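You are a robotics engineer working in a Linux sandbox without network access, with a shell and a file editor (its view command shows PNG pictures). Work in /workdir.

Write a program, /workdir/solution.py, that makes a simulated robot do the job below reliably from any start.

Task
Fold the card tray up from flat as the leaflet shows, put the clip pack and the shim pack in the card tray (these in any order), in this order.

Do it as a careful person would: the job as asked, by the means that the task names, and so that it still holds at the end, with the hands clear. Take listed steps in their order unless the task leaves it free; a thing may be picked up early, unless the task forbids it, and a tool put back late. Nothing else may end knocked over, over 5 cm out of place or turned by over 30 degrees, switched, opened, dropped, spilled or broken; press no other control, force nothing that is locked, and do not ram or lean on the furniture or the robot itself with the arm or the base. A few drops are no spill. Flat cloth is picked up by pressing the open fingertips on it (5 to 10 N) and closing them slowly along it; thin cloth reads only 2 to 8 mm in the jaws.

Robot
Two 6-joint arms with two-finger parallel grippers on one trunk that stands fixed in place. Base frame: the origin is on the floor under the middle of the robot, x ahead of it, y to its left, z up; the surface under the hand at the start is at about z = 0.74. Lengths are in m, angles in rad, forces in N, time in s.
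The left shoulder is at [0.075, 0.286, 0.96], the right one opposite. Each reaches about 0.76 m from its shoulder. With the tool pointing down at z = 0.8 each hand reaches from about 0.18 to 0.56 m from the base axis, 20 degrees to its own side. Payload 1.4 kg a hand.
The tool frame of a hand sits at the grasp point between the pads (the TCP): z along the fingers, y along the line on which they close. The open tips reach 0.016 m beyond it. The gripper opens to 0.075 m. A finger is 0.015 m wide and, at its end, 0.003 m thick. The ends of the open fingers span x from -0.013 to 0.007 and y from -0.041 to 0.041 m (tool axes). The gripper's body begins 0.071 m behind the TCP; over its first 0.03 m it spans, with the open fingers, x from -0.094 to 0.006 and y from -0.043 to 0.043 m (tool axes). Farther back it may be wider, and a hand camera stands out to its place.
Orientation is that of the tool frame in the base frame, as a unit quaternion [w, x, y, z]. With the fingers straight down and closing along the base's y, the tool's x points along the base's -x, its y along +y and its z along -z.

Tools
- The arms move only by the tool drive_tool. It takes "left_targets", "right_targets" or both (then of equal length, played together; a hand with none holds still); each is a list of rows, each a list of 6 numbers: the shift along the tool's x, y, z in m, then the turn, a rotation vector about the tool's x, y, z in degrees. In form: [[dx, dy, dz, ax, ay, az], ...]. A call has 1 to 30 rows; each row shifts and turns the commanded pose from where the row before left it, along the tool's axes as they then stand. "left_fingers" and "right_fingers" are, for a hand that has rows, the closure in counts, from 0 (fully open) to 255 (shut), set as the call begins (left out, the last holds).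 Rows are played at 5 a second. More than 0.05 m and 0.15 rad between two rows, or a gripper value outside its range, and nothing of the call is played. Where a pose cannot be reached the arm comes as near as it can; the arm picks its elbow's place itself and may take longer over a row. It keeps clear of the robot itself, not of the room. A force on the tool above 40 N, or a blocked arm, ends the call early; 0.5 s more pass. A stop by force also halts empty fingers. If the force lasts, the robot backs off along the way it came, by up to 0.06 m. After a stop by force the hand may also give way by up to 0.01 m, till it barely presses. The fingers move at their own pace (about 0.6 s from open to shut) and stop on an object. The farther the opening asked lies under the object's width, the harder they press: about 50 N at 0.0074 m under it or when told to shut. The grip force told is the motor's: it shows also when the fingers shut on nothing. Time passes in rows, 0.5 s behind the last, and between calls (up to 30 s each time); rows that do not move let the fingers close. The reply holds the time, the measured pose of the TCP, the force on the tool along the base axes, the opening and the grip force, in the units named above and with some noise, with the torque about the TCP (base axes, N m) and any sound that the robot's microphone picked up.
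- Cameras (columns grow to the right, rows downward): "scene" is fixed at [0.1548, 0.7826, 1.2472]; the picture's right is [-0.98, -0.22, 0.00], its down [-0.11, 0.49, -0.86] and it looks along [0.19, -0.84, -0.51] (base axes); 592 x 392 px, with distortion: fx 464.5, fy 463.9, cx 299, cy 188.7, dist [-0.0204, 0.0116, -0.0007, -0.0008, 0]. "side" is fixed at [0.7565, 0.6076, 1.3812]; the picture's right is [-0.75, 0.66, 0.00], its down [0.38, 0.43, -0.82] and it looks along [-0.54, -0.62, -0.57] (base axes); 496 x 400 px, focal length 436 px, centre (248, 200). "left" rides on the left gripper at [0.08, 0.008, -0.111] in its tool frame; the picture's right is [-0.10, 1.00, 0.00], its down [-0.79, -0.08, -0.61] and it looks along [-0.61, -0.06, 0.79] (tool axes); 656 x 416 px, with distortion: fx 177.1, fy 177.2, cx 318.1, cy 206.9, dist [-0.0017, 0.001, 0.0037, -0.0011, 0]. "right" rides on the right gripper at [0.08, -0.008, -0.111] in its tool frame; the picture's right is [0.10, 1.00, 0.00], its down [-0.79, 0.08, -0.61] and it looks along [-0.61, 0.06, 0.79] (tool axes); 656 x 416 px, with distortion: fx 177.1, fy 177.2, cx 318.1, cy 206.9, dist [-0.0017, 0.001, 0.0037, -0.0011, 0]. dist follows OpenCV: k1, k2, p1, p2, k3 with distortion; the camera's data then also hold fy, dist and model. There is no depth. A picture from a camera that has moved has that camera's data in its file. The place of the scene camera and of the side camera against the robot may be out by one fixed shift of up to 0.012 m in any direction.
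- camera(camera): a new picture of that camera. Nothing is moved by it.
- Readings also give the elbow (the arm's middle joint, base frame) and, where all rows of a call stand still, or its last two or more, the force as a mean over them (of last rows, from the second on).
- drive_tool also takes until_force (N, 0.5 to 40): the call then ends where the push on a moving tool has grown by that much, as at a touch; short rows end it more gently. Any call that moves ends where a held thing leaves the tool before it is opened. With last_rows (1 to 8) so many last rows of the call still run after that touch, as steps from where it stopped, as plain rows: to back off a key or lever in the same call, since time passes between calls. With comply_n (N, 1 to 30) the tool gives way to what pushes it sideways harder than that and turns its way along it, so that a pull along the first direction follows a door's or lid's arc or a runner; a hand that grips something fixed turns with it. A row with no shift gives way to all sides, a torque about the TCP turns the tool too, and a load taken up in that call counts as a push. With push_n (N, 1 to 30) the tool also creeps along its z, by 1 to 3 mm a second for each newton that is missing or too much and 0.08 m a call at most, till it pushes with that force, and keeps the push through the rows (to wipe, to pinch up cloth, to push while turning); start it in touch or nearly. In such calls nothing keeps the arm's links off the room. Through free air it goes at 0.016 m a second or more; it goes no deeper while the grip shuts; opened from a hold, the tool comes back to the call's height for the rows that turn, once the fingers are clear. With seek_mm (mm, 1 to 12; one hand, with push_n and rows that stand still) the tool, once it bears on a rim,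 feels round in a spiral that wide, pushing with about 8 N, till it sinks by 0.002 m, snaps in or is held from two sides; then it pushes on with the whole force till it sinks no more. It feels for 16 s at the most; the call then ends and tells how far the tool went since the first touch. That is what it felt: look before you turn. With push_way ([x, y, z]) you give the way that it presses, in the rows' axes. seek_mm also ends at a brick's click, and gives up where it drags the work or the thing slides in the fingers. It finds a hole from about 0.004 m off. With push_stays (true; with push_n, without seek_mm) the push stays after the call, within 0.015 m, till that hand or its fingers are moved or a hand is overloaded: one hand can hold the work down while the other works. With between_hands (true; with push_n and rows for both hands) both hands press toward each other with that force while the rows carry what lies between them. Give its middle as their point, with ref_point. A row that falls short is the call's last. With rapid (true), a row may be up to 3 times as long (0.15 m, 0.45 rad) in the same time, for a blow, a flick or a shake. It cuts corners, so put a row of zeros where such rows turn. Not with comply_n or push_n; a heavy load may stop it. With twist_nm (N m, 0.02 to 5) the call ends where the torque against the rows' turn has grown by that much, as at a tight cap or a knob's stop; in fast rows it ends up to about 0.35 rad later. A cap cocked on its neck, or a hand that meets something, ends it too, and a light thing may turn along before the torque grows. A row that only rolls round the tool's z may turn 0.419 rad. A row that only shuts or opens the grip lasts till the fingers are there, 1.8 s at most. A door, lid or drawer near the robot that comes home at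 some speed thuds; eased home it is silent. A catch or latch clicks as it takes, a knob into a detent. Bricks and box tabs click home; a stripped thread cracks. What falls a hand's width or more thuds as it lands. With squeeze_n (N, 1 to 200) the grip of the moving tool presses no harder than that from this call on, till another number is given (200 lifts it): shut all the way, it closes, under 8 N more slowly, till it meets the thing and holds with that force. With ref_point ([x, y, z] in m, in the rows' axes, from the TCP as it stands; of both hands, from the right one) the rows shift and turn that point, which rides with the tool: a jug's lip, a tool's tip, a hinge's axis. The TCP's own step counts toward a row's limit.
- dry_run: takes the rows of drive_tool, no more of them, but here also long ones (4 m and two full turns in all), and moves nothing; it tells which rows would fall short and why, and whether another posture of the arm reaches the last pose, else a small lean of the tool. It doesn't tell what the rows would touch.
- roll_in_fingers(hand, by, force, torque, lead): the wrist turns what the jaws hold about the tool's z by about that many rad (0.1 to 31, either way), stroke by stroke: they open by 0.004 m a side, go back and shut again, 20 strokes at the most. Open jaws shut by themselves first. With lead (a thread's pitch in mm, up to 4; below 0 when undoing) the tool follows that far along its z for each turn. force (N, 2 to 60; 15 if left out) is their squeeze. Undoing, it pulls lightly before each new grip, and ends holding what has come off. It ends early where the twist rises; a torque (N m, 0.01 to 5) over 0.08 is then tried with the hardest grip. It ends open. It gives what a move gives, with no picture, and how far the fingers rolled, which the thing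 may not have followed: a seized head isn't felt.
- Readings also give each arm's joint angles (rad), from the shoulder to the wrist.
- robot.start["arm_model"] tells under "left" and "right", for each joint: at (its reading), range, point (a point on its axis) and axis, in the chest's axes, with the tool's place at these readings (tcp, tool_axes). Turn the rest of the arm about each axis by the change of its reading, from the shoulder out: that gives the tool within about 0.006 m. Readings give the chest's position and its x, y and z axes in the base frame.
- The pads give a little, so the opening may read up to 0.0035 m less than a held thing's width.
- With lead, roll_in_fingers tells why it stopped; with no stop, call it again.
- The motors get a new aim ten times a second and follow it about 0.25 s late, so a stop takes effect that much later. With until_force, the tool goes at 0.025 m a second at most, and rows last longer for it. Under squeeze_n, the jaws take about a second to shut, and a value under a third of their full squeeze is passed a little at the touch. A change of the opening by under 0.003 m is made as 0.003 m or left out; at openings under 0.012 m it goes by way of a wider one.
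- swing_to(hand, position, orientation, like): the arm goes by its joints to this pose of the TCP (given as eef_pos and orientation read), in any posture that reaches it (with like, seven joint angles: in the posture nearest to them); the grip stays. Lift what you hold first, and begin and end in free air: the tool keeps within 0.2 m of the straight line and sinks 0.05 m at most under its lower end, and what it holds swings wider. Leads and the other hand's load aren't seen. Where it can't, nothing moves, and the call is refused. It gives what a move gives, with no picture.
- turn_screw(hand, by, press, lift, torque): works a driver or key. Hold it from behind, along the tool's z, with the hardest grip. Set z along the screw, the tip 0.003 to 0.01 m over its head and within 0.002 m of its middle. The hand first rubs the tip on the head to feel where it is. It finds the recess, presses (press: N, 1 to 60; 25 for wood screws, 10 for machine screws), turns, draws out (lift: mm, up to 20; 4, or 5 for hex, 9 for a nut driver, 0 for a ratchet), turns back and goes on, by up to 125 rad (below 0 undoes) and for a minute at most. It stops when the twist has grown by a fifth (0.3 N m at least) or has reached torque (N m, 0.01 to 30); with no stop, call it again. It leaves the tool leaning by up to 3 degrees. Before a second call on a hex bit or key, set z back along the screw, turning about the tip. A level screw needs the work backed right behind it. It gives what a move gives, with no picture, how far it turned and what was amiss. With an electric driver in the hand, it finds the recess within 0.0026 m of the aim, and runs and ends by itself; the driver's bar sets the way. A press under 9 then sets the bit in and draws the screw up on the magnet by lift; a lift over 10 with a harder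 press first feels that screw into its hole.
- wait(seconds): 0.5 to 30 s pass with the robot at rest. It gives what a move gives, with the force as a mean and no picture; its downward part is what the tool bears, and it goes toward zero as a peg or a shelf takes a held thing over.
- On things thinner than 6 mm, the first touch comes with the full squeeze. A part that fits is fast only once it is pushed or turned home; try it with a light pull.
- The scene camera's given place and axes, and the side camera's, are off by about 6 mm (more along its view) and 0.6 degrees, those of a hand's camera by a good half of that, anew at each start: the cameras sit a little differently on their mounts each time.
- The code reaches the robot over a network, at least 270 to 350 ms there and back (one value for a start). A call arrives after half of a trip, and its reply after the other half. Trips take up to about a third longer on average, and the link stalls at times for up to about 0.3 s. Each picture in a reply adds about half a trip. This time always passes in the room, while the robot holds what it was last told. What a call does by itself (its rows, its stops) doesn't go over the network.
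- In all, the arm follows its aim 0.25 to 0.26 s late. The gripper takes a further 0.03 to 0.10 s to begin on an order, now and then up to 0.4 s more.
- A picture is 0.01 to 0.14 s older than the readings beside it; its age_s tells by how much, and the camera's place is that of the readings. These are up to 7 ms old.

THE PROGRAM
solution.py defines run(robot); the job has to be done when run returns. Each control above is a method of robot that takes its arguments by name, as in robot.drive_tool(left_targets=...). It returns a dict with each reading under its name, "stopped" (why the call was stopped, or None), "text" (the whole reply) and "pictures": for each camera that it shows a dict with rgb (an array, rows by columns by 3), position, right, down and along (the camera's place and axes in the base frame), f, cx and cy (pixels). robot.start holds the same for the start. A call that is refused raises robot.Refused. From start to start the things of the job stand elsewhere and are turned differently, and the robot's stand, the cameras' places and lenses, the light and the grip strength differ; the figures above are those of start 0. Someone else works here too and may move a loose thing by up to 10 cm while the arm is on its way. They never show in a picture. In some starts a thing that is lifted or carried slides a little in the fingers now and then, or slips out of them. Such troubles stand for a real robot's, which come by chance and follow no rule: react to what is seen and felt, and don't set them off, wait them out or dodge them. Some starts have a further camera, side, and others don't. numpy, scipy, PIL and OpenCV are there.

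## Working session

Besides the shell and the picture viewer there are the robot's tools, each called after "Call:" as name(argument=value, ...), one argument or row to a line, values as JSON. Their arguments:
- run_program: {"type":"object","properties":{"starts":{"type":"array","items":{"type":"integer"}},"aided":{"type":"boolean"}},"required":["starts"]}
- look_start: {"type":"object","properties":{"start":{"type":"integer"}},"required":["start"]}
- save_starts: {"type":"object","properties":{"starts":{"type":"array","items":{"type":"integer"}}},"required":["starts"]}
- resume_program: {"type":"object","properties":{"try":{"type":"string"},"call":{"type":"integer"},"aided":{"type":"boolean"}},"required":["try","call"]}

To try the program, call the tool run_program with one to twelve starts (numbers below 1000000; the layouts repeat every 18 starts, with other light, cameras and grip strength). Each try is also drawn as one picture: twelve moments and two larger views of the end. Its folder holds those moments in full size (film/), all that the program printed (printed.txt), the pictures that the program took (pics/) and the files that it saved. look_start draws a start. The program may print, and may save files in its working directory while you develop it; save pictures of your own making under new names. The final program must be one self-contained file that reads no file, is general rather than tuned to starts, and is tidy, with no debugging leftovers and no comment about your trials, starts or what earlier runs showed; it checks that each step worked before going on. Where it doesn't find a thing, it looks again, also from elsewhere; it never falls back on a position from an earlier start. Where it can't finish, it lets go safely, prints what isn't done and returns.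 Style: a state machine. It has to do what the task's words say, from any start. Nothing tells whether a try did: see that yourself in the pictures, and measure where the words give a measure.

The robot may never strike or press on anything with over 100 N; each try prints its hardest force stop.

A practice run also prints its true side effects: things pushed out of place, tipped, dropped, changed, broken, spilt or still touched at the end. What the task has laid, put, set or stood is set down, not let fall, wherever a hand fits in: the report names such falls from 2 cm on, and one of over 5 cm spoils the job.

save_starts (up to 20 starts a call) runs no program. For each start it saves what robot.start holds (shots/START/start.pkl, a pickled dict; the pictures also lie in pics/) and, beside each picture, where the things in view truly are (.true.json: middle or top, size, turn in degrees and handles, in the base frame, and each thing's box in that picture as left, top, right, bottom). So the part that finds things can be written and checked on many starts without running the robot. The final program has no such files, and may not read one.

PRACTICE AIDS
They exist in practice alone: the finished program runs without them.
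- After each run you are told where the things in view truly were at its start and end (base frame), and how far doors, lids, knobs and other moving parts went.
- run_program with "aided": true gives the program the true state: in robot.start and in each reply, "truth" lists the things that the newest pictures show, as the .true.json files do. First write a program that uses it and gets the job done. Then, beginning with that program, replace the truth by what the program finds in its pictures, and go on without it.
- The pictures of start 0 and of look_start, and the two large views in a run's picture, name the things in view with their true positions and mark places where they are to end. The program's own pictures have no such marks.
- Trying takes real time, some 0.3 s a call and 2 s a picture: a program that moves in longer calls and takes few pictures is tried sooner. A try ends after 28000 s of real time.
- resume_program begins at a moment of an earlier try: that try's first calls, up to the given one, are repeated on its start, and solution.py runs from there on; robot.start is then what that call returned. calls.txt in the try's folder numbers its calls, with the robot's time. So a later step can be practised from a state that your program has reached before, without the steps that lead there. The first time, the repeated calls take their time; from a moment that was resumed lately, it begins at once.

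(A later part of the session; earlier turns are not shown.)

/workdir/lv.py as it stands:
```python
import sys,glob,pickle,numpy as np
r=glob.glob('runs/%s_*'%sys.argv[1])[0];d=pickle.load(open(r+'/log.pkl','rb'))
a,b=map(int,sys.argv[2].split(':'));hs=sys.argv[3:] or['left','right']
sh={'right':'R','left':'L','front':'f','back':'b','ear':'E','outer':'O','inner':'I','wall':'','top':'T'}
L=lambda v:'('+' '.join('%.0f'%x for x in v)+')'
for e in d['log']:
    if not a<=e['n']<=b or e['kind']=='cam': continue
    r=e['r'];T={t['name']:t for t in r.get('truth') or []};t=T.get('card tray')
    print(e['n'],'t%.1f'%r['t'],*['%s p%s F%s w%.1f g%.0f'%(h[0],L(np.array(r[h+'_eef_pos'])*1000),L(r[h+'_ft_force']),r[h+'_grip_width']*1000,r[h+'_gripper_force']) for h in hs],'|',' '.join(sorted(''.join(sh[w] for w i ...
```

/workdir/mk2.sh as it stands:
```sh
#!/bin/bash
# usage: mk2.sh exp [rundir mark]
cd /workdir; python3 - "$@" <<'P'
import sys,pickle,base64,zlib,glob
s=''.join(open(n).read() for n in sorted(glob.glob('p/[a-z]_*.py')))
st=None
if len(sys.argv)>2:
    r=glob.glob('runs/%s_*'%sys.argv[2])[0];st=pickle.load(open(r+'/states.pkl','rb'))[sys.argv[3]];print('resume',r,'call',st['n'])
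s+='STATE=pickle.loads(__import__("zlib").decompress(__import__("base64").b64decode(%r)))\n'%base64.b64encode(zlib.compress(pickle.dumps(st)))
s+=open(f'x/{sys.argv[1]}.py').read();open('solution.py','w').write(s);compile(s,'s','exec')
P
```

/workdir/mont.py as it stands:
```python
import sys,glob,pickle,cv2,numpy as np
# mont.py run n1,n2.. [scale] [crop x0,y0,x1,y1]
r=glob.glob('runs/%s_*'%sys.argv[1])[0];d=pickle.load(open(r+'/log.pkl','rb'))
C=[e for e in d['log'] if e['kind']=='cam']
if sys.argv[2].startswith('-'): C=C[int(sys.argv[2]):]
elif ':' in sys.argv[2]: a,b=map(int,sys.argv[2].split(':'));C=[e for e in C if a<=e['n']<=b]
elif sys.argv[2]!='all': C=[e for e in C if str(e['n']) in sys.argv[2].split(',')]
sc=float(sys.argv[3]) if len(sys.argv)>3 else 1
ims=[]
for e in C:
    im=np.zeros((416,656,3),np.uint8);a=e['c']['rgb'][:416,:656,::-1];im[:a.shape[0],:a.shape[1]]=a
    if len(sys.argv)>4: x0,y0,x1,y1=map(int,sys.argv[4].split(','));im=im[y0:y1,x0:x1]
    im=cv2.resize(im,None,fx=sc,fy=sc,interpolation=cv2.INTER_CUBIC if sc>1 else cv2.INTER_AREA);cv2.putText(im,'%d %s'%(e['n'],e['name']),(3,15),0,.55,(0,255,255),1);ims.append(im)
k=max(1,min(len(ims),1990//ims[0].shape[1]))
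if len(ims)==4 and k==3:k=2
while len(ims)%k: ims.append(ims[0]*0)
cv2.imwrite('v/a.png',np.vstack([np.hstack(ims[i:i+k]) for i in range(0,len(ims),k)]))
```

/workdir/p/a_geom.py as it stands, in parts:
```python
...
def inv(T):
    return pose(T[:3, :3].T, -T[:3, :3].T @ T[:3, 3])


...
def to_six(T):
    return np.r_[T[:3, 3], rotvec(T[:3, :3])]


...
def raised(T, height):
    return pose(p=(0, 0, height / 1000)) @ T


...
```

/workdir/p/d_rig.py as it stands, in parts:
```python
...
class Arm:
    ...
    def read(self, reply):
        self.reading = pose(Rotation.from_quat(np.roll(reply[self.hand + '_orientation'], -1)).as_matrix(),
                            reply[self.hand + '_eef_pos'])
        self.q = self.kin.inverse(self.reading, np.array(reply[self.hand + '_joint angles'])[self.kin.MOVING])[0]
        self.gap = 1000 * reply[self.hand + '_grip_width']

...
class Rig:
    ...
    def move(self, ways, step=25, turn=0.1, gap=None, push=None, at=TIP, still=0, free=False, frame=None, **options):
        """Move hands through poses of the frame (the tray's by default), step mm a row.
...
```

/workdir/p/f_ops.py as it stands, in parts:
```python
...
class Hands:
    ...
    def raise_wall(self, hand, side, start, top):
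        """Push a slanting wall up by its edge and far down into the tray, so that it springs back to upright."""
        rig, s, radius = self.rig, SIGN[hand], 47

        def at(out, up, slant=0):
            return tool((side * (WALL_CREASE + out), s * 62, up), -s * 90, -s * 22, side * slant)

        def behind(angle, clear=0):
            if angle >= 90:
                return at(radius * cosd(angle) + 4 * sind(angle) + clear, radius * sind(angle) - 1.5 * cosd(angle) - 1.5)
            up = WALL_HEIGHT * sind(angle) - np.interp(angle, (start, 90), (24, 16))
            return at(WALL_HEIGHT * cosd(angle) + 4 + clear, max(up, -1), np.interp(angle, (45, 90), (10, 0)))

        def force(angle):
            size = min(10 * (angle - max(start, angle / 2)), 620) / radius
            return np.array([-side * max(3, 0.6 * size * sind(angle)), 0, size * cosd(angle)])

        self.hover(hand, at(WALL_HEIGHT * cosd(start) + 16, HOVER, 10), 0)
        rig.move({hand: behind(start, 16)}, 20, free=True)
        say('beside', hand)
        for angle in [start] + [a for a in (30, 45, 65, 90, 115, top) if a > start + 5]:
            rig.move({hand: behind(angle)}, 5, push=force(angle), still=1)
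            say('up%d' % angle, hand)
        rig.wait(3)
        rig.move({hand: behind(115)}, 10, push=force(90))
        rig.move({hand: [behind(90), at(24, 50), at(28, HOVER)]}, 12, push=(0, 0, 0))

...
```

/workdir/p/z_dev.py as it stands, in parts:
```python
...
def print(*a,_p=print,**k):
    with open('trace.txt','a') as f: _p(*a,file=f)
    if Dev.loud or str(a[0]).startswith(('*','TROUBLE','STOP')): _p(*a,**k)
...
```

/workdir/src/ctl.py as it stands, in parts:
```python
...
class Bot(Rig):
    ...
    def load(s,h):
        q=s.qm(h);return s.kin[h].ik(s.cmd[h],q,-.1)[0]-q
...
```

Call:
resume_program(
  try="062_start16",
  call=79,
  aided=true,
)

```text
start 16: the program ran to its end; ended at 175 s after 11 calls; force stops 1, the hardest at 40 N; side effects: ct tray is still touched; picture: runs/063_start16/film.png
truly, at the start (base frame, m): card tray middle [0.491, -0.005, 0.741], turned -88.0 degrees; clip pack middle [0.378, 0.345, 0.753], turned -70.0 degrees; card tray inside top [0.495, -0.005, 0.743], turned -88.0 degrees; shim pack middle [0.518, -0.352, 0.751], turned 29.0 degrees; card tray right front ear middle [0.398, -0.142, 0.741], turned to 0.0 degrees (shut 90.0, open 0.0); card tray front wall middle [0.393, -0.007, 0.741], turned to 0.0 degrees (shut 90.0, open 0.0); card tray left front ear middle [0.391, 0.127, 0.741], turned to 0.0 degrees (shut 90.0, open 0.0); card tray right outer wall middle [0.495, -0.145, 0.741], turned to 0.0 degrees (shut 90.0, open 0.0); card tray right wall top middle [0.496, -0.18, 0.741], turned to 0.0 degrees (shut 90.0, open 0.0); card tray right inner wall middle [0.497, -0.214, 0.741], turned to 0.0 degrees (shut 90.0, open 0.0); card tray left outer wall middle [0.487, 0.135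, 0.741], turned to 0.0 degrees (shut 90.0, open 0.0); card tray left wall top middle [0.486, 0.17, 0.741], turned to 0.0 degrees (shut 90.0, open 0.0); card tray left inner wall middle [0.485, 0.204, 0.741], turned to 0.0 degrees (shut 90.0, open 0.0); card tray right back ear middle [0.591, -0.137, 0.741], turned to 0.0 degrees (shut 90.0, open 0.0); card tray back wall middle [0.589, -0.002, 0.741], turned to 0.0 degrees (shut 90.0, open 0.0); card tray left back ear middle [0.584, 0.133, 0.741], turned to 0.0 degrees (shut 90.0, open 0.0)
truly, at the end (base frame, m): card tray middle [0.429, -0.01, 0.741], turned -90.0 degrees; clip pack middle [0.378, 0.345, 0.753], turned -70.0 degrees; card tray inside top [0.433, -0.009, 0.743], turned -90.0 degrees; shim pack middle [0.518, -0.352, 0.751], turned 29.0 degrees; card tray left outer wall middle [0.428, 0.13, 0.742], turned to 0.1 degrees (shut 90.0, open 0.0); card tray right front ear middle [0.336, -0.145, 0.753], turned to 0.0 degrees (shut 90.0, open 0.0); card tray front wall middle [0.333, -0.01, 0.753], turned to 21.7 degrees (shut 90.0, open 0.0); card tray back wall middle [0.528, -0.009, 0.742], turned to 0.0 degrees (shut 90.0, open 0.0); card tray left wall top middle [0.428, 0.165, 0.742], turned to 0.0 degrees (shut 90.0, open 0.0); card tray left back ear middle [0.525, 0.126, 0.742], turned to 0.0 degrees (shut 90.0, open 0.0); card tray left front ear middle [0.334, 0.125, 0.753], turned to 0.0 degrees (shut 90.0, open 0.0); card tray left inner wall middle [0.428, 0.2, 0.742], turned to -0.0 degrees (shut 90.0, open 0.0); card tray right outer wall middle [0.43, -0.15, 0.742], turned to 0.0 degrees (shut 90.0, open 0.0); card tray right wall top middle [0.431, -0.184, 0.742], turned to 0.1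 degrees (shut 90.0, open 0.0); card tray right inner wall middle [0.431, -0.219, 0.742], turned to -0.0 degrees (shut 90.0, open 0.0); card tray right back ear middle [0.527, -0.144, 0.742], turned to 0.0 degrees (shut 90.0, open 0.0)
truly, parts that move: card tray right front ear turns from 90 (shut) to 0 (open) degrees: 0 at the start, 0 to 0 on the way, 0 at the end; card tray front wall turns from 90 (shut) to 0 (open) degrees: 0 at the start, 0 to 44.4 on the way, 21.7 at the end; card tray left front ear turns from 90 (shut) to 0 (open) degrees: 0 at the start, 0 to 0 on the way, 0 at the end; card tray right outer wall turns from 90 (shut) to 0 (open) degrees: 0 at the start, 0 to 0 on the way, 0 at the end; card tray right wall top turns from 90 (shut) to 0 (open) degrees: 0 at the start, 0 to 0.1 on the way, 0.1 at the end; card tray right inner wall turns from 90 (shut) to 0 (open) degrees: 0 at the start, 0 to 0 on the way, -0 at the end; card tray left outer wall turns from 90 (shut) to 0 (open) degrees: 0 at the start, 0 to 0.1 on the way, 0.1 at the end; card tray left wall top turns from 90 (shut) to 0 (open) degrees: 0 at the start, 0 to 0 on the way, 0 at the end
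STOP 90 stopped in row 7 (right hand): the force on the tool passed its limit at 40 N (the readings are from after the
TROUBLE stopped in row 7 (right hand): the force on the tool passed its limit at 40 N (the readings are from after the stop); the commanded pose is now the measured one
```

```bash
cd /workdir && cat runs/063*/trace.txt; python3 lv.py 063 79:92; python3 - <<'E'
import pickle,numpy as np
d=pickle.load(open('/workdir/runs/063_start16/log.pkl','rb'))
for e in d['log'][-3:]:
    if e['kind']!='cam': print(e['r']['text'])
E
```

```text
look l 82 ok q0.94 s2 tip (1 -0 0) tray(429 -9 0) off(-4 -14 -1)
look r 88 ok q0.87 s0 tip (0 -1 -0) tray(429 -10 0) off(-6 -11 -1)
STOP 90 stopped in row 7 (right hand): the force on the tool passed its limit at 40 N (the readings are from after the
TROUBLE stopped in row 7 (right hand): the force on the tool passed its limit at 40 N (the readings are from after the stop); the commanded pose is now the measured one
MARK end 90
cpu 1
80 t156.2 l p(306 312 920) F(-3 -1 -1) w75.0 g0 r p(320 -291 918) F(3 0 0) w0.0 g40 | f=22 (429 -9 741) yaw-90 tilt0 
81 t159.4 l p(438 54 838) F(-5 3 0) w0.0 g42 r p(320 -291 918) F(3 1 1) w0.0 g40 | f=22 (429 -9 741) yaw-90 tilt0 
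83 t161.7 l p(439 55 838) F(-4 2 -0) w0.0 g42 r p(320 -291 917) F(4 -0 1) w0.0 g40 | f=22 (429 -9 741) yaw-90 tilt0 
84 t163.8 l p(443 52 766) F(0 1 2) w0.0 g43 r p(320 -291 917) F(3 0 1) w0.0 g40 | f=22 (429 -9 741) yaw-90 tilt0 
85 t165.5 l p(440 54 754) F(-1 2 6) w0.0 g43 r p(320 -291 917) F(3 0 -1) w0.0 g40 | f=22 (429 -9 741) yaw-90 tilt0 
86 t167.0 l p(439 55 753) F(0 1 20) w0.0 g43 r p(320 -291 918) F(2 0 -0) w0.0 g40 | f=22 (429 -9 741) yaw-90 tilt0 
87 t170.6 l p(439 54 753) F(1 1 20) w0.0 g43 r p(279 -68 852) F(2 -0 2) w0.0 g40 | f=22 (429 -10 741) yaw-90 tilt0 
89 t172.8 l p(439 54 753) F(-1 2 20) w0.0 g42 r p(278 -69 851) F(1 1 2) w0.0 g40 | f=22 (429 -10 741) yaw-90 tilt0 
90 t175.1 l p(440 53 754) F(-0 1 3) w0.0 g43 r p(272 -74 765) F(-1 0 1) w0.1 g0 | f=22 (429 -10 741) yaw-90 tilt0 stopped in row 7 (right hand): the force on the tool passed 
t: 172.8
left_eef_pos: [0.4387, 0.0544, 0.7526]
left_orientation: [0.062, 0.033, 0.992, -0.103]
left_ft_force: [-0.6, 2.2, 20.1]
left_mean force: [0.34, 0.99, 20.67]
left_moment: [-0.08, 0.04, -0.02]
left_grip_width: 0.0
left_gripper_force: 42.1
left_joint angles: [0.487, 0.897, 0.0, 1.466, 0.576, 1.442, 0.433]
left_elbow: [0.2599, 0.1939, 1.125]
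right_eef_pos: [0.2784, -0.0693, 0.8511]
right_orientation: [0.226, -0.676, 0.698, 0.073]
right_ft_force: [0.8, 0.9, 1.7]
right_mean force: [0.26, 0.48, 1.58]
right_moment: [-0.04, 0.01, -0.07]
right_grip_width: 0.0
right_gripper_force: 40.2
right_joint angles: [0.84, 0.037, 0.0, 2.367, 0.271, 1.457, -0.672]
right_elbow: [0.0801, -0.2779, 1.2239]
right joints allow a turn about the tool's z of: [2.967, -1.396]
chest position: [-0.0003, 0.0001, 0.96]
chest axes: [[1.0, 0.0, 0.0003], [0.0, 1.0, 0.0], [-0.0003, 0.0, 1.0]]
t: 175.1
left_eef_pos: [0.44, 0.0532, 0.7539]
left_orientation: [0.063, 0.032, 0.992, -0.108]
left_ft_force: [-0.5, 1.2, 3.0]
left_mean force: [0.51, 0.99, 20.5]
left_moment: [-0.04, -0.05, 0.0]
left_grip_width: 0.0
left_gripper_force: 42.8
left_joint angles: [0.485, 0.895, 0.0, 1.464, 0.571, 1.433, 0.435]
left_elbow: [0.26, 0.1949, 1.125]
right_eef_pos: [0.2722, -0.0743, 0.765]
right_orientation: [0.211, -0.675, 0.704, 0.071]
right_ft_force: [-0.7, 0.3, 1.2]
right_mean force: [-0.71, -1.29, 6.26]
right_moment: [-0.01, -0.02, 0.01]
right_grip_width: 0.0001
right_gripper_force: 0.1
right_joint angles: [0.848, 0.314, 0.0, 2.494, -0.105, 1.468, -0.658]
right_elbow: [0.127, -0.2241, 1.2109]
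right joints allow a turn about the tool's z of: [0.873, -0.698]
chest position: [-0.0001, 0.0001, 0.96]
chest axes: [[1.0, 0.0, 0.0001], [0.0, 1.0, 0.0], [-0.0001, 0.0, 1.0]]
stops so far: 1, the hardest at 40 N
stopped in row 7 (right hand): the force on the tool passed its limit at 40 N (the readings are from after the stop); the commanded pose is now the measured one
```

View /workdir/runs/063_start16/film.png

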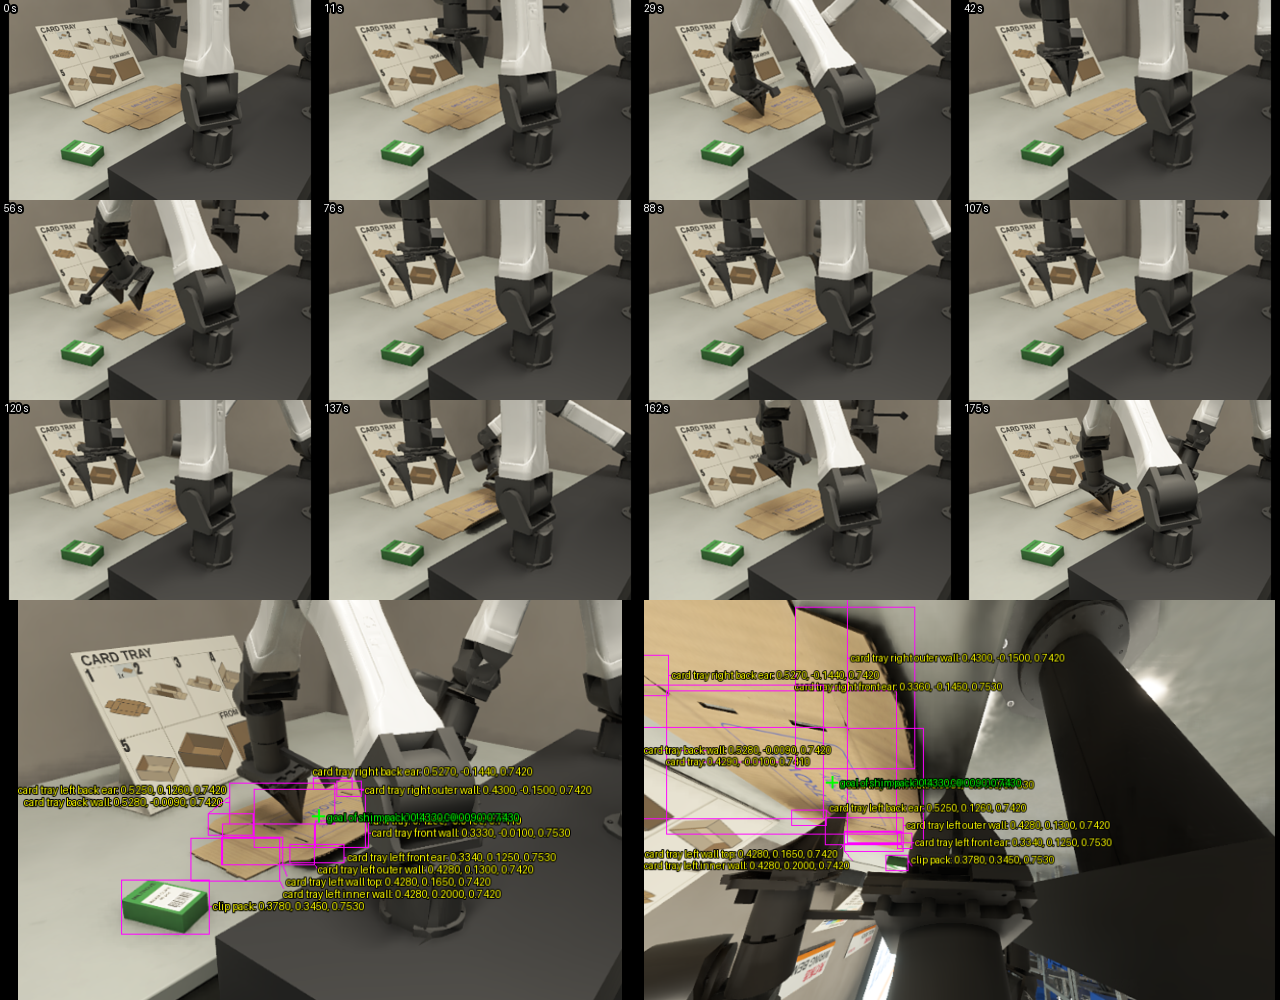

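```bash
cd /workdir && python3 - <<'E'
s=open('p/f_ops.py').read()
s=s.replace('''        rig.move({hand: behind(start, 16)}, 20, free=True)
''','''        rig.move({hand: raised(behind(start, 14), 10)}, 20, free=True)
        rig.move({hand: behind(start, 12)}, 3, still=1)
''').replace("max(up, -1), np.interp","max(up, 1), np.interp")
open('p/f_ops.py','w').write(s)
E
./mk2.sh fold 062 pinch-1_0
```

```text
resume runs/062_start16 call 79
```

Call:
resume_program(
  try="062_start16",
  call=79,
  aided=true,
)

```text
start 16: the program ran to its end; ended at 770 s after 324 calls; force stops 0; side effects: ct tray is still touched; picture: runs/064_start16/film.png
truly, at the start (base frame, m): card tray middle [0.491, -0.005, 0.741], turned -88.0 degrees; clip pack middle [0.378, 0.345, 0.753], turned -70.0 degrees; card tray inside top [0.495, -0.005, 0.743], turned -88.0 degrees; shim pack middle [0.518, -0.352, 0.751], turned 29.0 degrees; card tray right front ear middle [0.398, -0.142, 0.741], turned to 0.0 degrees (shut 90.0, open 0.0); card tray front wall middle [0.393, -0.007, 0.741], turned to 0.0 degrees (shut 90.0, open 0.0); card tray left front ear middle [0.391, 0.127, 0.741], turned to 0.0 degrees (shut 90.0, open 0.0); card tray right outer wall middle [0.495, -0.145, 0.741], turned to 0.0 degrees (shut 90.0, open 0.0); card tray right wall top middle [0.496, -0.18, 0.741], turned to 0.0 degrees (shut 90.0, open 0.0); card tray right inner wall middle [0.497, -0.214, 0.741], turned to 0.0 degrees (shut 90.0, open 0.0); card tray left outer wall middle [0.487, 0.135, 0.741], turned to 0.0 degrees (shut 90.0, open 0.0); card tray left wall top middle [0.486, 0.17, 0.741], turned to 0.0 degrees (shut 90.0, open 0.0); card tray left inner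 wall middle [0.485, 0.204, 0.741], turned to 0.0 degrees (shut 90.0, open 0.0); card tray right back ear middle [0.591, -0.137, 0.741], turned to 0.0 degrees (shut 90.0, open 0.0); card tray back wall middle [0.589, -0.002, 0.741], turned to 0.0 degrees (shut 90.0, open 0.0); card tray left back ear middle [0.584, 0.133, 0.741], turned to 0.0 degrees (shut 90.0, open 0.0)
truly, at the end (base frame, m): card tray middle [0.411, 0.002, 0.741], turned -88.0 degrees; clip pack middle [0.378, 0.345, 0.753], turned -70.0 degrees; card tray inside top [0.415, 0.002, 0.743], turned -88.0 degrees; shim pack middle [0.518, -0.352, 0.751], turned 29.0 degrees; card tray front wall middle [0.34, -0.001, 0.773], turned to 81.6 degrees (shut 90.0, open 0.0); card tray left front ear middle [0.332, 0.134, 0.771], turned to -5.2 degrees (shut 90.0, open 0.0); card tray left outer wall middle [0.405, 0.142, 0.742], turned to 0.0 degrees (shut 90.0, open 0.0); card tray right back ear middle [0.508, -0.129, 0.757], turned to 0.5 degrees (shut 90.0, open 0.0); card tray back wall middle [0.505, 0.005, 0.757], turned to 29.9 degrees (shut 90.0, open 0.0); card tray left wall top middle [0.404, 0.177, 0.742], turned to 0.0 degrees (shut 90.0, open 0.0); card tray left back ear middle [0.498, 0.14, 0.757], turned to 0.0 degrees (shut 90.0, open 0.0); card tray left inner wall middle [0.403, 0.211, 0.742], turned to -0.0 degrees (shut 90.0, open 0.0); card tray right outer wall middle [0.416, -0.138, 0.741], turned to -0.0 degrees (shut 90.0, open 0.0); card tray right wall top middle [0.417, -0.173, 0.742], turned to 0.0 degrees (shut 90.0, open 0.0); card tray right inner wall middle [0.418, -0.207, 0.742], turned to -0.0 degrees (shut 90.0, open 0.0); card tray right front ear middle [0.342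, -0.135, 0.771], turned to -5.2 degrees (shut 90.0, open 0.0)
truly, parts that move: card tray right front ear turns from 90 (shut) to 0 (open) degrees: 0 at the start, -17.8 to 0 on the way, -5.2 at the end; card tray front wall turns from 90 (shut) to 0 (open) degrees: 0 at the start, 0 to 142.9 on the way, 81.6 at the end; card tray left front ear turns from 90 (shut) to 0 (open) degrees: 0 at the start, -17.8 to 0 on the way, -5.2 at the end; card tray right outer wall turns from 90 (shut) to 0 (open) degrees: 0 at the start, 0 to 0.1 on the way, -0 at the end; card tray right wall top turns from 90 (shut) to 0 (open) degrees: 0 at the start, 0 to 0.1 on the way, 0 at the end; card tray right inner wall turns from 90 (shut) to 0 (open) degrees: 0 at the start, 0 to 0 on the way, -0 at the end; card tray left outer wall turns from 90 (shut) to 0 (open) degrees: 0 at the start, 0 to 0.1 on the way, 0 at the end; card tray left wall top turns from 90 (shut) to 0 (open) degrees: 0 at the start, 0 to 0 on the way, 0 at the end
* raise-1_0 107 f=24 tray(450 -10 10) off(-5 -14 -1)
* raise-1_1 195 LfE=-5 RfE=-5 f=82 tray(432 2 9) off(-5 -12 -1)
* pinch1_0 270 LfE=-5 RfE=-5 f=82 tray(429 1 8) off(-4 -10 -2)
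* pinch1_1 348 LfE=-5 RfE=-5 b=10 f=82 tray(414 3 3) off(-3 -9 -1)
* pinch1_2 367 LfE=-5 RfE=-5 b=30 f=82 tray(412 3 3) off(-3 -8 -2)
* raise1_0 394 LfE=-5 RfE=-5 b=30 f=82 tray(411 2 2) off(-5 -7 -1)
TROUBLE the right hand cannot reach
```

```bash
cd /workdir && cat runs/064*/trace.txt | cut -c1-200
```

```text
look l 82 ok q0.95 s1 tip (2 -0 0) tray(429 -9 0) off(-4 -14 -1)
look r 88 ok q0.87 s0 tip (0 -1 -0) tray(429 -10 0) off(-5 -11 -1)
beside 91 r p(-139 -62 2) e(0 0 1) F(-0 0 4) w0.0 | f=22 tray(429 -10 0) off(-5 -11 -1)
up21 92 r p(-124 -58 5) e(4 4 4) F(-6 -3 2) w0.0 | f=20 tray(429 -10 0) off(-5 -11 -1)
up30 93 r p(-122 -58 8) e(2 4 0) F(-4 -0 -4) w0.0 | f=23 tray(429 -10 0) off(-5 -11 -1)
up45 94 r p(-113 -60 23) e(1 2 1) F(-5 -1 -5) w0.0 | f=38 tray(430 -10 1) off(-6 -11 -2)
up65 95 r p(-94 -64 40) e(3 -2 3) F(-9 -4 -2) w0.0 | f=50 tray(437 -11 4) off(-13 -10 -5)
up90 96 r p(-25 -51 64) e(46 11 18) F(-4 -2 1) w0.0 | f=24 tray(450 -10 10) off(-26 -11 -11)
up115 97 r p(-10 -59 48) e(40 3 6) F(-5 -2 1) w0.0 | f=24 tray(450 -10 10) off(-26 -11 -11)
up150 98 r p(-19 -75 5) e(8 -13 -18) F(-5 -2 2) w0.0 | f=24 tray(450 -10 10) off(-26 -11 -11)
look r 107 ok q0.95 s2 tip (-30 9 -0) tray(450 -10 10) off(-5 -14 -1)
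* raise-1_0 107 f=24 tray(450 -10 10) off(-5 -14 -1)
MARK raise-1_0 107
look l 109 ok q0.94 s1 tip (1 0 -0) tray(450 -10 10) off(-6 -14 -1)
look r 110 ok q0.95 s3 tip (-1 1 -0) tray(450 -10 10) off(-6 -14 -1)
look l 117 ok q0.94 s1 tip (1 1 -0) tray(429 -1 7) off(-5 -14 -1)
look r 118 ok q0.95 s0 tip (-0 0 -0) tray(429 -1 7) off(-5 -14 -1)
look l 121 ok q0.95 s2 tip (0 -1 0) tray(429 -1 7) off(-5 -14 -1)
look r 122 ok q0.95 s2 tip (0 -0 0) tray(429 -1 7) off(-5 -13 -1)
look l 129 ok q0.94 s1 tip (-0 1 -0) tray(428 0 7) off(-6 -13 -2)
look r 130 ok q0.95 s0 tip (-1 0 0) tray(428 0 7) off(-5 -13 -2)
look l 133 ok q0.94 s0 tip (1 -0 0) tray(428 0 7) off(-5 -13 -2)
look r 134 ok q0.96 s0 tip (-0 0 0) tray(428 0 7) off(-5 -13 -2)
look l 141 ok q0.94 s0 tip (1 0 -0) tray(426 3 6) off(-6 -13 -2)
look r 142 ok q0.95 s0 tip (-1 -0 0) tray(426 3 6) off(-5 -13 -2)
look l 145 ok q0.94 s1 tip (1 0 -0) tray(426 3 6) off(-6 -13 -2)
look r 146 ok q0.95 s1 tip (-0 0 0) tray(426 3 6) off(-5 -13 -2)
look l 153 ok q0.94 s1 tip (-0 -0 -0) tray(426 3 6) off(-5 -13 -1)
look r 154 ok q0.95 s0 tip (1 1 0) tray(426 3 6) off(-5 -13 -1)
look l 157 ok q0.94 s1 tip (0 0 0) tray(426 3 6) off(-6 -13 -1)
look r 158 ok q0.95 s0 tip (-0 1 0) tray(426 3 6) off(-6 -13 -1)
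look l 165 ok q0.94 s1 tip (-1 -1 -0) tray(426 3 6) off(-5 -12 -1)
look r 166 ok q0.95 s1 tip (0 1 0) tray(426 3 6) off(-5 -13 -1)
look l 170 ok q0.95 s1 tip (0 -0 0) tray(426 3 6) off(-5 -13 -2)
look r 176 ok q0.87 s0 tip (-1 -1 -1) tray(426 3 6) off(-5 -13 -1)
beside 179 r p(-140 -63 1) e(-1 -1 -0) F(-2 1 3) w0.0 | f=24 tray(426 3 6) off(-5 -13 -1)
up24 180 r p(-123 -59 5) e(4 3 3) F(-6 -2 3) w0.0 | f=22 tray(426 3 6) off(-5 -13 -1)
up30 181 r p(-121 -60 9) e(3 2 2) F(-4 0 -4) w0.0 | f=27 tray(426 3 6) off(-5 -13 -1)
up45 182 r p(-111 -60 24) e(3 2 2) F(-4 -1 -6) w0.0 | f=43 tray(426 3 6) off(-5 -13 -1)
up65 183 r p(-92 -65 39) e(5 -3 2) F(-7 -4 -2) w0.0 | f=56 tray(432 2 9) off(-11 -12 -4)
up90 184 r p(-53 -63 50) e(18 -1 4) F(-9 -3 1) w0.0 | f=95 tray(432 2 9) off(-11 -12 -4)
up115 185 r p(-31 -62 43) e(19 -0 1) F(-8 -2 3) w0.0 | f=121 tray(432 2 9) off(-11 -12 -4)
up150 186 r p(-22 -62 27) e(6 -0 4) F(-7 -1 13) w0.0 | LfE=-12 RfE=-12 f=141 tray(432 2 9) off(-11 -12 -4)
look r 195 ok q0.96 s1 tip (-10 3 -0) tray(432 2 9) off(-5 -12 -1)
* raise-1_1 195 LfE=-5 RfE=-5 f=82 tray(432 2 9) off(-5 -12 -1)
MARK raise-1_1 195
look l 197 ok q0.92 s9 tip (2 2 -0) tray(432 2 9) off(-6 -13 -1)
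look r 198 ok q0.95 s5 tip (-0 2 0) tray(432 2 9) off(-6 -14 -1)
look l 205 ok q0.94 s0 tip (-1 0 0) tray(427 1 8) off(-4 -12 -2)
look r 206 ok q0.95 s1 tip (2 0 -0) tray(427 1 8) off(-5 -13 -2)
look l 209 ok q0.94 s1 tip (0 -0 0) tray(427 1 8) off(-5 -13 -2)
look r 210 ok q0.95 s0 tip (1 1 0) tray(427 1 8) off(-5 -13 -2)
look l 217 ok q0.94 s0 tip (-1 0 -0) tray(427 1 8) off(-5 -13 -2)
look r 218 ok q0.95 s1 tip (0 -0 0) tray(427 1 8) off(-5 -12 -2)
look l 221 ok q0.94 s1 tip (0 -0 -0) tray(427 1 8) off(-5 -12 -2)
look r 222 ok q0.95 s1 tip (0 0 0) tray(427 1 8) off(-5 -12 -2)
look l 229 ok q0.94 s1 tip (-1 1 -0) tray(427 1 7) off(-4 -11 -1)
look r 230 ok q0.95 s2 tip (1 1 0) tray(427 1 7) off(-5 -12 -1)
look l 233 ok q0.93 s1 tip (1 0 -0) tray(427 1 7) off(-5 -12 -1)
look r 234 ok q0.95 s1 tip (1 1 0) tray(427 1 7) off(-5 -12 -1)
look l 241 ok q0.94 s1 tip (0 1 0) tray(427 1 7) off(-5 -12 -1)
look r 242 ok q0.95 s0 tip (-0 0 0) tray(427 1 7) off(-5 -12 -1)
look l 245 ok q0.94 s1 tip (0 0 -0) tray(427 1 7) off(-5 -12 -1)
look r 246 ok q0.95 s0 tip (0 -0 -0) tray(427 1 7) off(-5 -12 -1)
look l 253 ok q0.94 s0 tip (0 1 -0) tray(427 1 7) off(-5 -13 -1)
look r 254 ok q0.95 s1 tip (-1 0 0) tray(427 1 7) off(-5 -13 -1)
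look r 257 ok q0.93 s7 tip (-3 -1 -1) tray(427 1 7) off(-4 -12 -1)
look r 260 ok q0.85 s15 tip (-3 0 -1) tray(427 1 7) off(-2 -10 -1)
pinch 265 r p(105 -62 -6) e(8 4 -4) F(-4 -1 24) w11.4 | LfE=-5 RfE=-5 f=82 tray(426 1 7) off(-1 -10 -1)
look r 270 ok q0.96 s1 tip (-0 1 0) tray(429 1 8) off(-4 -10 -2)
* pinch1_0 270 LfE=-5 RfE=-5 f=82 tray(429 1 8) off(-4 -10 -2)
MARK pinch1_0 270
look l 272 ok q0.94 s3 tip (-1 -1 -0) tray(429 1 8) off(-3 -9 -2)
look r 273 ok q0.95 s1 tip (0 0 0) tray(429 1 8) off(-3 -9 -2)
look l 280 ok q0.94 s0 tip (-1 -1 -0) tray(426 -1 6) off(-3 -9 -1)
look r 281 ok q0.95 s2 tip (1 -0 0) tray(426 -1 6) off(-3 -8 -1)
look l 284 ok q0.93 s1 tip (1 1 -0) tray(426 -1 6) off(-3 -8 -1)
look r 285 ok q0.95 s0 tip (-0 0 -0) tray(426 -1 6) off(-4 -9 -1)
look l 292 ok q0.94 s0 tip (-0 0 0) tray(426 -1 6) off(-3 -9 -1)
look r 293 ok q0.94 s0 tip (0 1 0) tray(426 -1 6) off(-3 -9 -1)
look l 296 ok q0.94 s1 tip (0 -0 -0) tray(426 -1 6) off(-3 -9 -1)
look r 297 ok q0.95 s2 tip (-0 1 0) tray(426 -1 6) off(-3 -9 -1)
look l 304 ok q0.94 s0 tip (-0 -0 -0) tray(426 -1 6) off(-2 -8 -1)
look r 305 ok q0.95 s2 tip (1 0 0) tray(426 -1 6) off(-3 -8 -1)
look l 308 ok q0.94 s4 tip (1 1 -0) tray(426 -1 6) off(-3 -8 -1)
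look r 309 ok q0.95 s1 tip (0 -0 0) tray(426 -1 6) off(-3 -8 -1)
look l 316 ok q0.94 s0 tip (-0 1 0) tray(426 -1 6) off(-3 -9 -1)
look r 317 ok q0.94 s0 tip (-0 1 0) tray(426 -1 6) off(-3 -9 -1)
look l 320 ok q0.93 s1 tip (1 0 0) tray(426 -1 6) off(-3 -9 -1)
look r 321 ok q0.96 s3 tip (-0 1 -0) tray(426 -1 6) off(-3 -9 -1)
look l 328 ok q0.94 s0 tip (-1 -1 0) tray(426 -1 6) off(-2 -8 -1)
look r 329 ok q0.95 s1 tip (1 0 0) tray(426 -1 6) off(-3 -8 -1)
look r 332 ok q0.93 s3 tip (-1 1 2) tray(426 -1 6) off(-3 -8 -1)
look r 335 ok q0.84 s7 tip (-3 -0 -0) tray(426 -1 6) off(-2 -8 -1)
pinch 340 r p(96 -62 -9) e(-1 4 -6) F(-3 -1 23) w70.1 | LfE=-5 RfE=-5 f=82 tray(427 -1 6) off(-3 -8 -1)
lift14 341 r p(91 -63 2) e(-0 3 -6) F(2 0 18) w64.9 | LfE=-5 RfE=-5 b=18 f=82 tray(427 -1 6) off(-3 -8 -1)
lift28 342 r p(89 -64 8) e(3 2 -7) F(6 1 15) w59.2 | LfE=-5 RfE=-5 b=31 f=82 tray(427 -1 6) off(-3 -8 -1)
lift42 343 r p(75 -63 7) e(-4 3 -13) F(4 1 11) w31.9 | LfE=-5 RfE=-5 b=10 f=82 tray(424 0 5) off(-0 -9 -0)
look r 348 ok q0.96 s1 tip (16 -3 0) tray(414 3 3) off(-3 -9 -1)
* pinch1_1 348 LfE=-5 RfE=-5 b=10 f=82 tray(414 3 3) off(-3 -9 -1)
MARK pinch1_1 348
look r 350 ok q0.92 s3 tip (-1 -0 -0) tray(414 3 3) off(-3 -9 -1)
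look r 353 ok q0.83 s2 tip (-1 -1 -0) tray(414 3 3) off(-3 -9 -1)
pinch 358 r p(96 -65 -9) e(-1 1 -7) F(-1 0 24) w61.5 | LfE=-5 RfE=-5 b=10 f=82 tray(414 3 3) off(-3 -9 -1)
lift14 359 r p(92 -65 1) e(-3 1 -6) F(4 1 20) w59.9 | LfE=-5 RfE=-5 b=27 f=82 tray(414 3 3) off(-3 -9 -1)
lift28 360 r p(90 -65 9) e(-2 1 -5) F(4 0 17) w58.2 | LfE=-5 RfE=-5 b=41 f=82 tray(414 3 3) off(-3 -9 -1)
lift42 361 r p(87 -65 17) e(-0 1 -2) F(4 -0 15) w57.5 | LfE=-5 RfE=-5 b=56 f=82 tray(414 3 3) off(-3 -9 -1)
look r 367 ok q0.97 s0 tip (3 0 0) tray(412 3 3) off(-3 -8 -2)
* pinch1_2 367 LfE=-5 RfE=-5 b=30 f=82 tray(412 3 3) off(-3 -8 -2)
MARK pinch1_2 367
look l 370 ok q0.93 s1 tip (1 -0 0) tray(412 3 3) off(-3 -8 -2)
look r 376 FAILED q0.77 s221 tip (-0 -0 5) tray(412 3 3) off(-3 -8 -2)
beside 379 r p(137 -62 11) e(1 0 5) F(3 0 1) w0.0 | LfE=-5 RfE=-5 b=30 f=82 tray(412 3 3) off(-3 -8 -2)
up29 380 r p(130 -63 15) e(6 -1 9) F(-1 -2 1) w0.0 | LfE=-5 RfE=-5 b=32 f=82 tray(412 3 3) off(-3 -8 -2)
up45 381 r p(120 -64 24) e(6 -2 3) F(8 1 -1) w0.0 | LfE=-5 RfE=-5 b=45 f=82 tray(412 3 3) off(-3 -8 -2)
up65 382 r p(76 -62 42) e(-21 0 6) F(7 2 -0) w0.0 | LfE=-5 RfE=-5 b=30 f=82 tray(411 2 2) off(-2 -7 -1)
up90 383 r p(21 -67 33) e(-49 -5 -12) F(7 3 -1) w0.0 | LfE=-5 RfE=-5 b=30 f=82 tray(411 2 2) off(-2 -7 -1)
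up115 384 r p(-22 -80 14) e(-72 -18 -28) F(5 1 -3) w0.0 | LfE=-5 RfE=-5 b=30 f=82 tray(411 2 2) off(-2 -7 -1)
up150 385 r p(-29 -86 0) e(-57 -24 -23) F(5 1 4) w0.0 | LfE=-5 RfE=-5 b=30 f=82 tray(411 2 2) off(-2 -7 -1)
look r 394 ok q0.96 s0 tip (3 0 -0) tray(411 2 2) off(-5 -7 -1)
* raise1_0 394 LfE=-5 RfE=-5 b=30 f=82 tray(411 2 2) off(-5 -7 -1)
MARK raise1_0 394
look l 397 ok q0.93 s2 tip (-1 2 0) tray(411 2 2) off(-3 -8 -1)
look r 403 ok q0.83 s57 tip (-27 -12 -20) tray(411 2 2) off(9 -2 -1)
TROUBLE the right hand cannot reach
MARK end 403
cpu 25
```

```bash
cd /workdir && python3 mont.py 064 376,403,176,335,367,195
```

```text
(no output)
```

View /workdir/v/a.png

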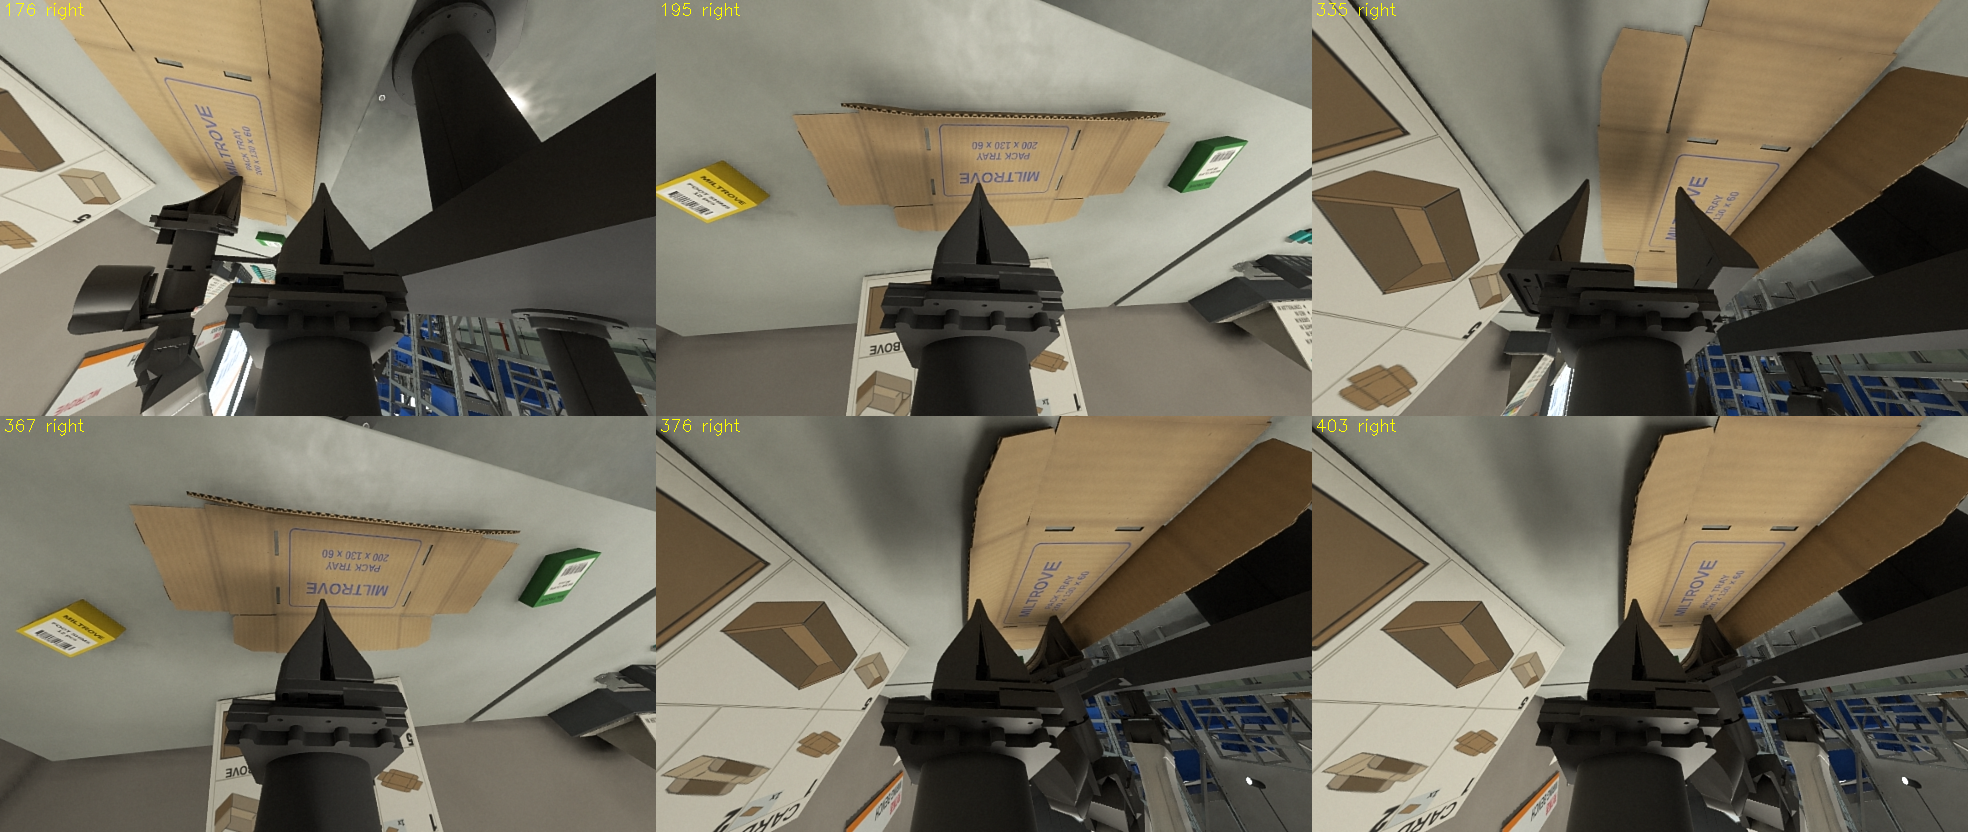

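```bash
cd /workdir && python3 lv.py 064 374:386 right;  python3 lv.py 064 401:404 right; python3 - <<'E'
import pickle,numpy as np
np.set_printoptions(precision=3,suppress=True,linewidth=200)
exec(''.join(open('/workdir/p/'+n).read() for n in ['a_geom.py']))
d=pickle.load(open('/workdir/runs/064_start16/log.pkl','rb'))
for e in d['log']:
    if e['n'] in(375,377,378,379,402): print(e['n'],e['r']['right_joint angles'],e['r']['right_orientation'],e['r']['right_moment'])
    if e['n'] in(376,403,335,332): print(e['n'],e['c']['position'],e['c'].get('age_s'),e['seen'] is not None and to_six(inv(e['before'])@e['seen']))
E
```

```text
374 t707.3 r p(318 -294 922) F(3 1 0) w0.0 g42 | LfE=-5 RfE=-5 b=30 f=82 (412 3 741) yaw-87 tilt0 
375 t711.2 r p(556 -53 853) F(-8 -3 -1) w0.0 g42 | LfE=-5 RfE=-5 b=30 f=82 (412 3 741) yaw-87 tilt0 
377 t713.5 r p(545 -57 832) F(7 3 -1) w0.0 g42 | LfE=-5 RfE=-5 b=30 f=82 (412 3 741) yaw-87 tilt0 
378 t715.7 r p(554 -53 793) F(-0 -1 2) w0.0 g42 | LfE=-5 RfE=-5 b=30 f=82 (412 3 741) yaw-87 tilt0 
379 t717.7 r p(551 -55 775) F(3 0 1) w0.0 g42 | LfE=-5 RfE=-5 b=30 f=82 (412 3 741) yaw-87 tilt0 
380 t719.5 r p(543 -55 779) F(-1 -2 1) w0.0 g42 | LfE=-5 RfE=-5 b=32 f=82 (412 3 741) yaw-87 tilt0 
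381 t721.4 r p(534 -56 789) F(8 1 -1) w0.0 g42 | LfE=-5 RfE=-5 b=45 f=82 (412 3 741) yaw-87 tilt0 
382 t723.4 r p(491 -56 807) F(7 2 -0) w0.0 g43 | LfE=-5 RfE=-5 b=30 f=82 (411 2 741) yaw-88 tilt0 
383 t725.7 r p(437 -64 797) F(6 3 -1) w0.0 g42 | LfE=-5 RfE=-5 b=30 f=82 (411 2 741) yaw-88 tilt0 
384 t727.9 r p(396 -77 776) F(5 2 -3) w0.0 g42 | LfE=-5 RfE=-5 b=30 f=82 (411 2 741) yaw-88 tilt0 
385 t730.2 r p(388 -83 762) F(5 1 4) w0.0 g42 | LfE=-5 RfE=-5 b=30 f=82 (411 2 741) yaw-88 tilt0 
386 t734.1 r p(388 -83 762) F(5 1 5) w0.0 g42 | LfE=-5 RfE=-5 b=30 f=82 (411 2 741) yaw-88 tilt0 
401 t765.1 r p(318 -291 920) F(4 1 0) w0.0 g42 | LfE=-5 RfE=-5 b=30 f=82 (411 2 741) yaw-88 tilt0 
402 t768.8 r p(553 -56 855) F(-6 -2 0) w0.0 g42 | LfE=-5 RfE=-5 b=30 f=82 (411 2 741) yaw-88 tilt0 
332 [ 0.512 -0.149  0.958] 0.051 [ 0.001 -0.001 -0.002 -0.003  0.009  0.001]
335 [ 0.531 -0.155  0.899] 0.044 [ 0.004  0.     0.     0.005 -0.003 -0.003]
375 [0.41, 1.204, 0.0, 0.454, 1.241, 1.176, -1.052] [0.174, -0.668, 0.709, 0.147] [-0.06, -0.05, -0.06]
376 [ 0.554 -0.175  0.92 ] 0.03 False
377 [0.41, 1.229, 0.0, 0.482, 1.253, 1.175, -1.054] [0.145, -0.666, 0.714, 0.158] [-0.09, 0.02, -0.06]
378 [0.412, 1.288, 0.0, 0.517, 1.145, 1.176, -1.068] [0.151, -0.672, 0.708, 0.155] [0.01, 0.08, -0.03]
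379 [0.412, 1.319, 0.0, 0.525, 1.127, 1.18, -1.068] [0.142, -0.671, 0.711, 0.156] [0.03, 0.11, -0.01]
402 [0.407, 1.19, 0.0, 0.469, 1.25, 1.176, -1.056] [0.169, -0.668, 0.71, 0.148] [-0.06, -0.06, -0.07]
403 [ 0.545 -0.181  0.907] 0.047 [ 0.033  0.013  0.017  0.034 -0.084  0.001]
```

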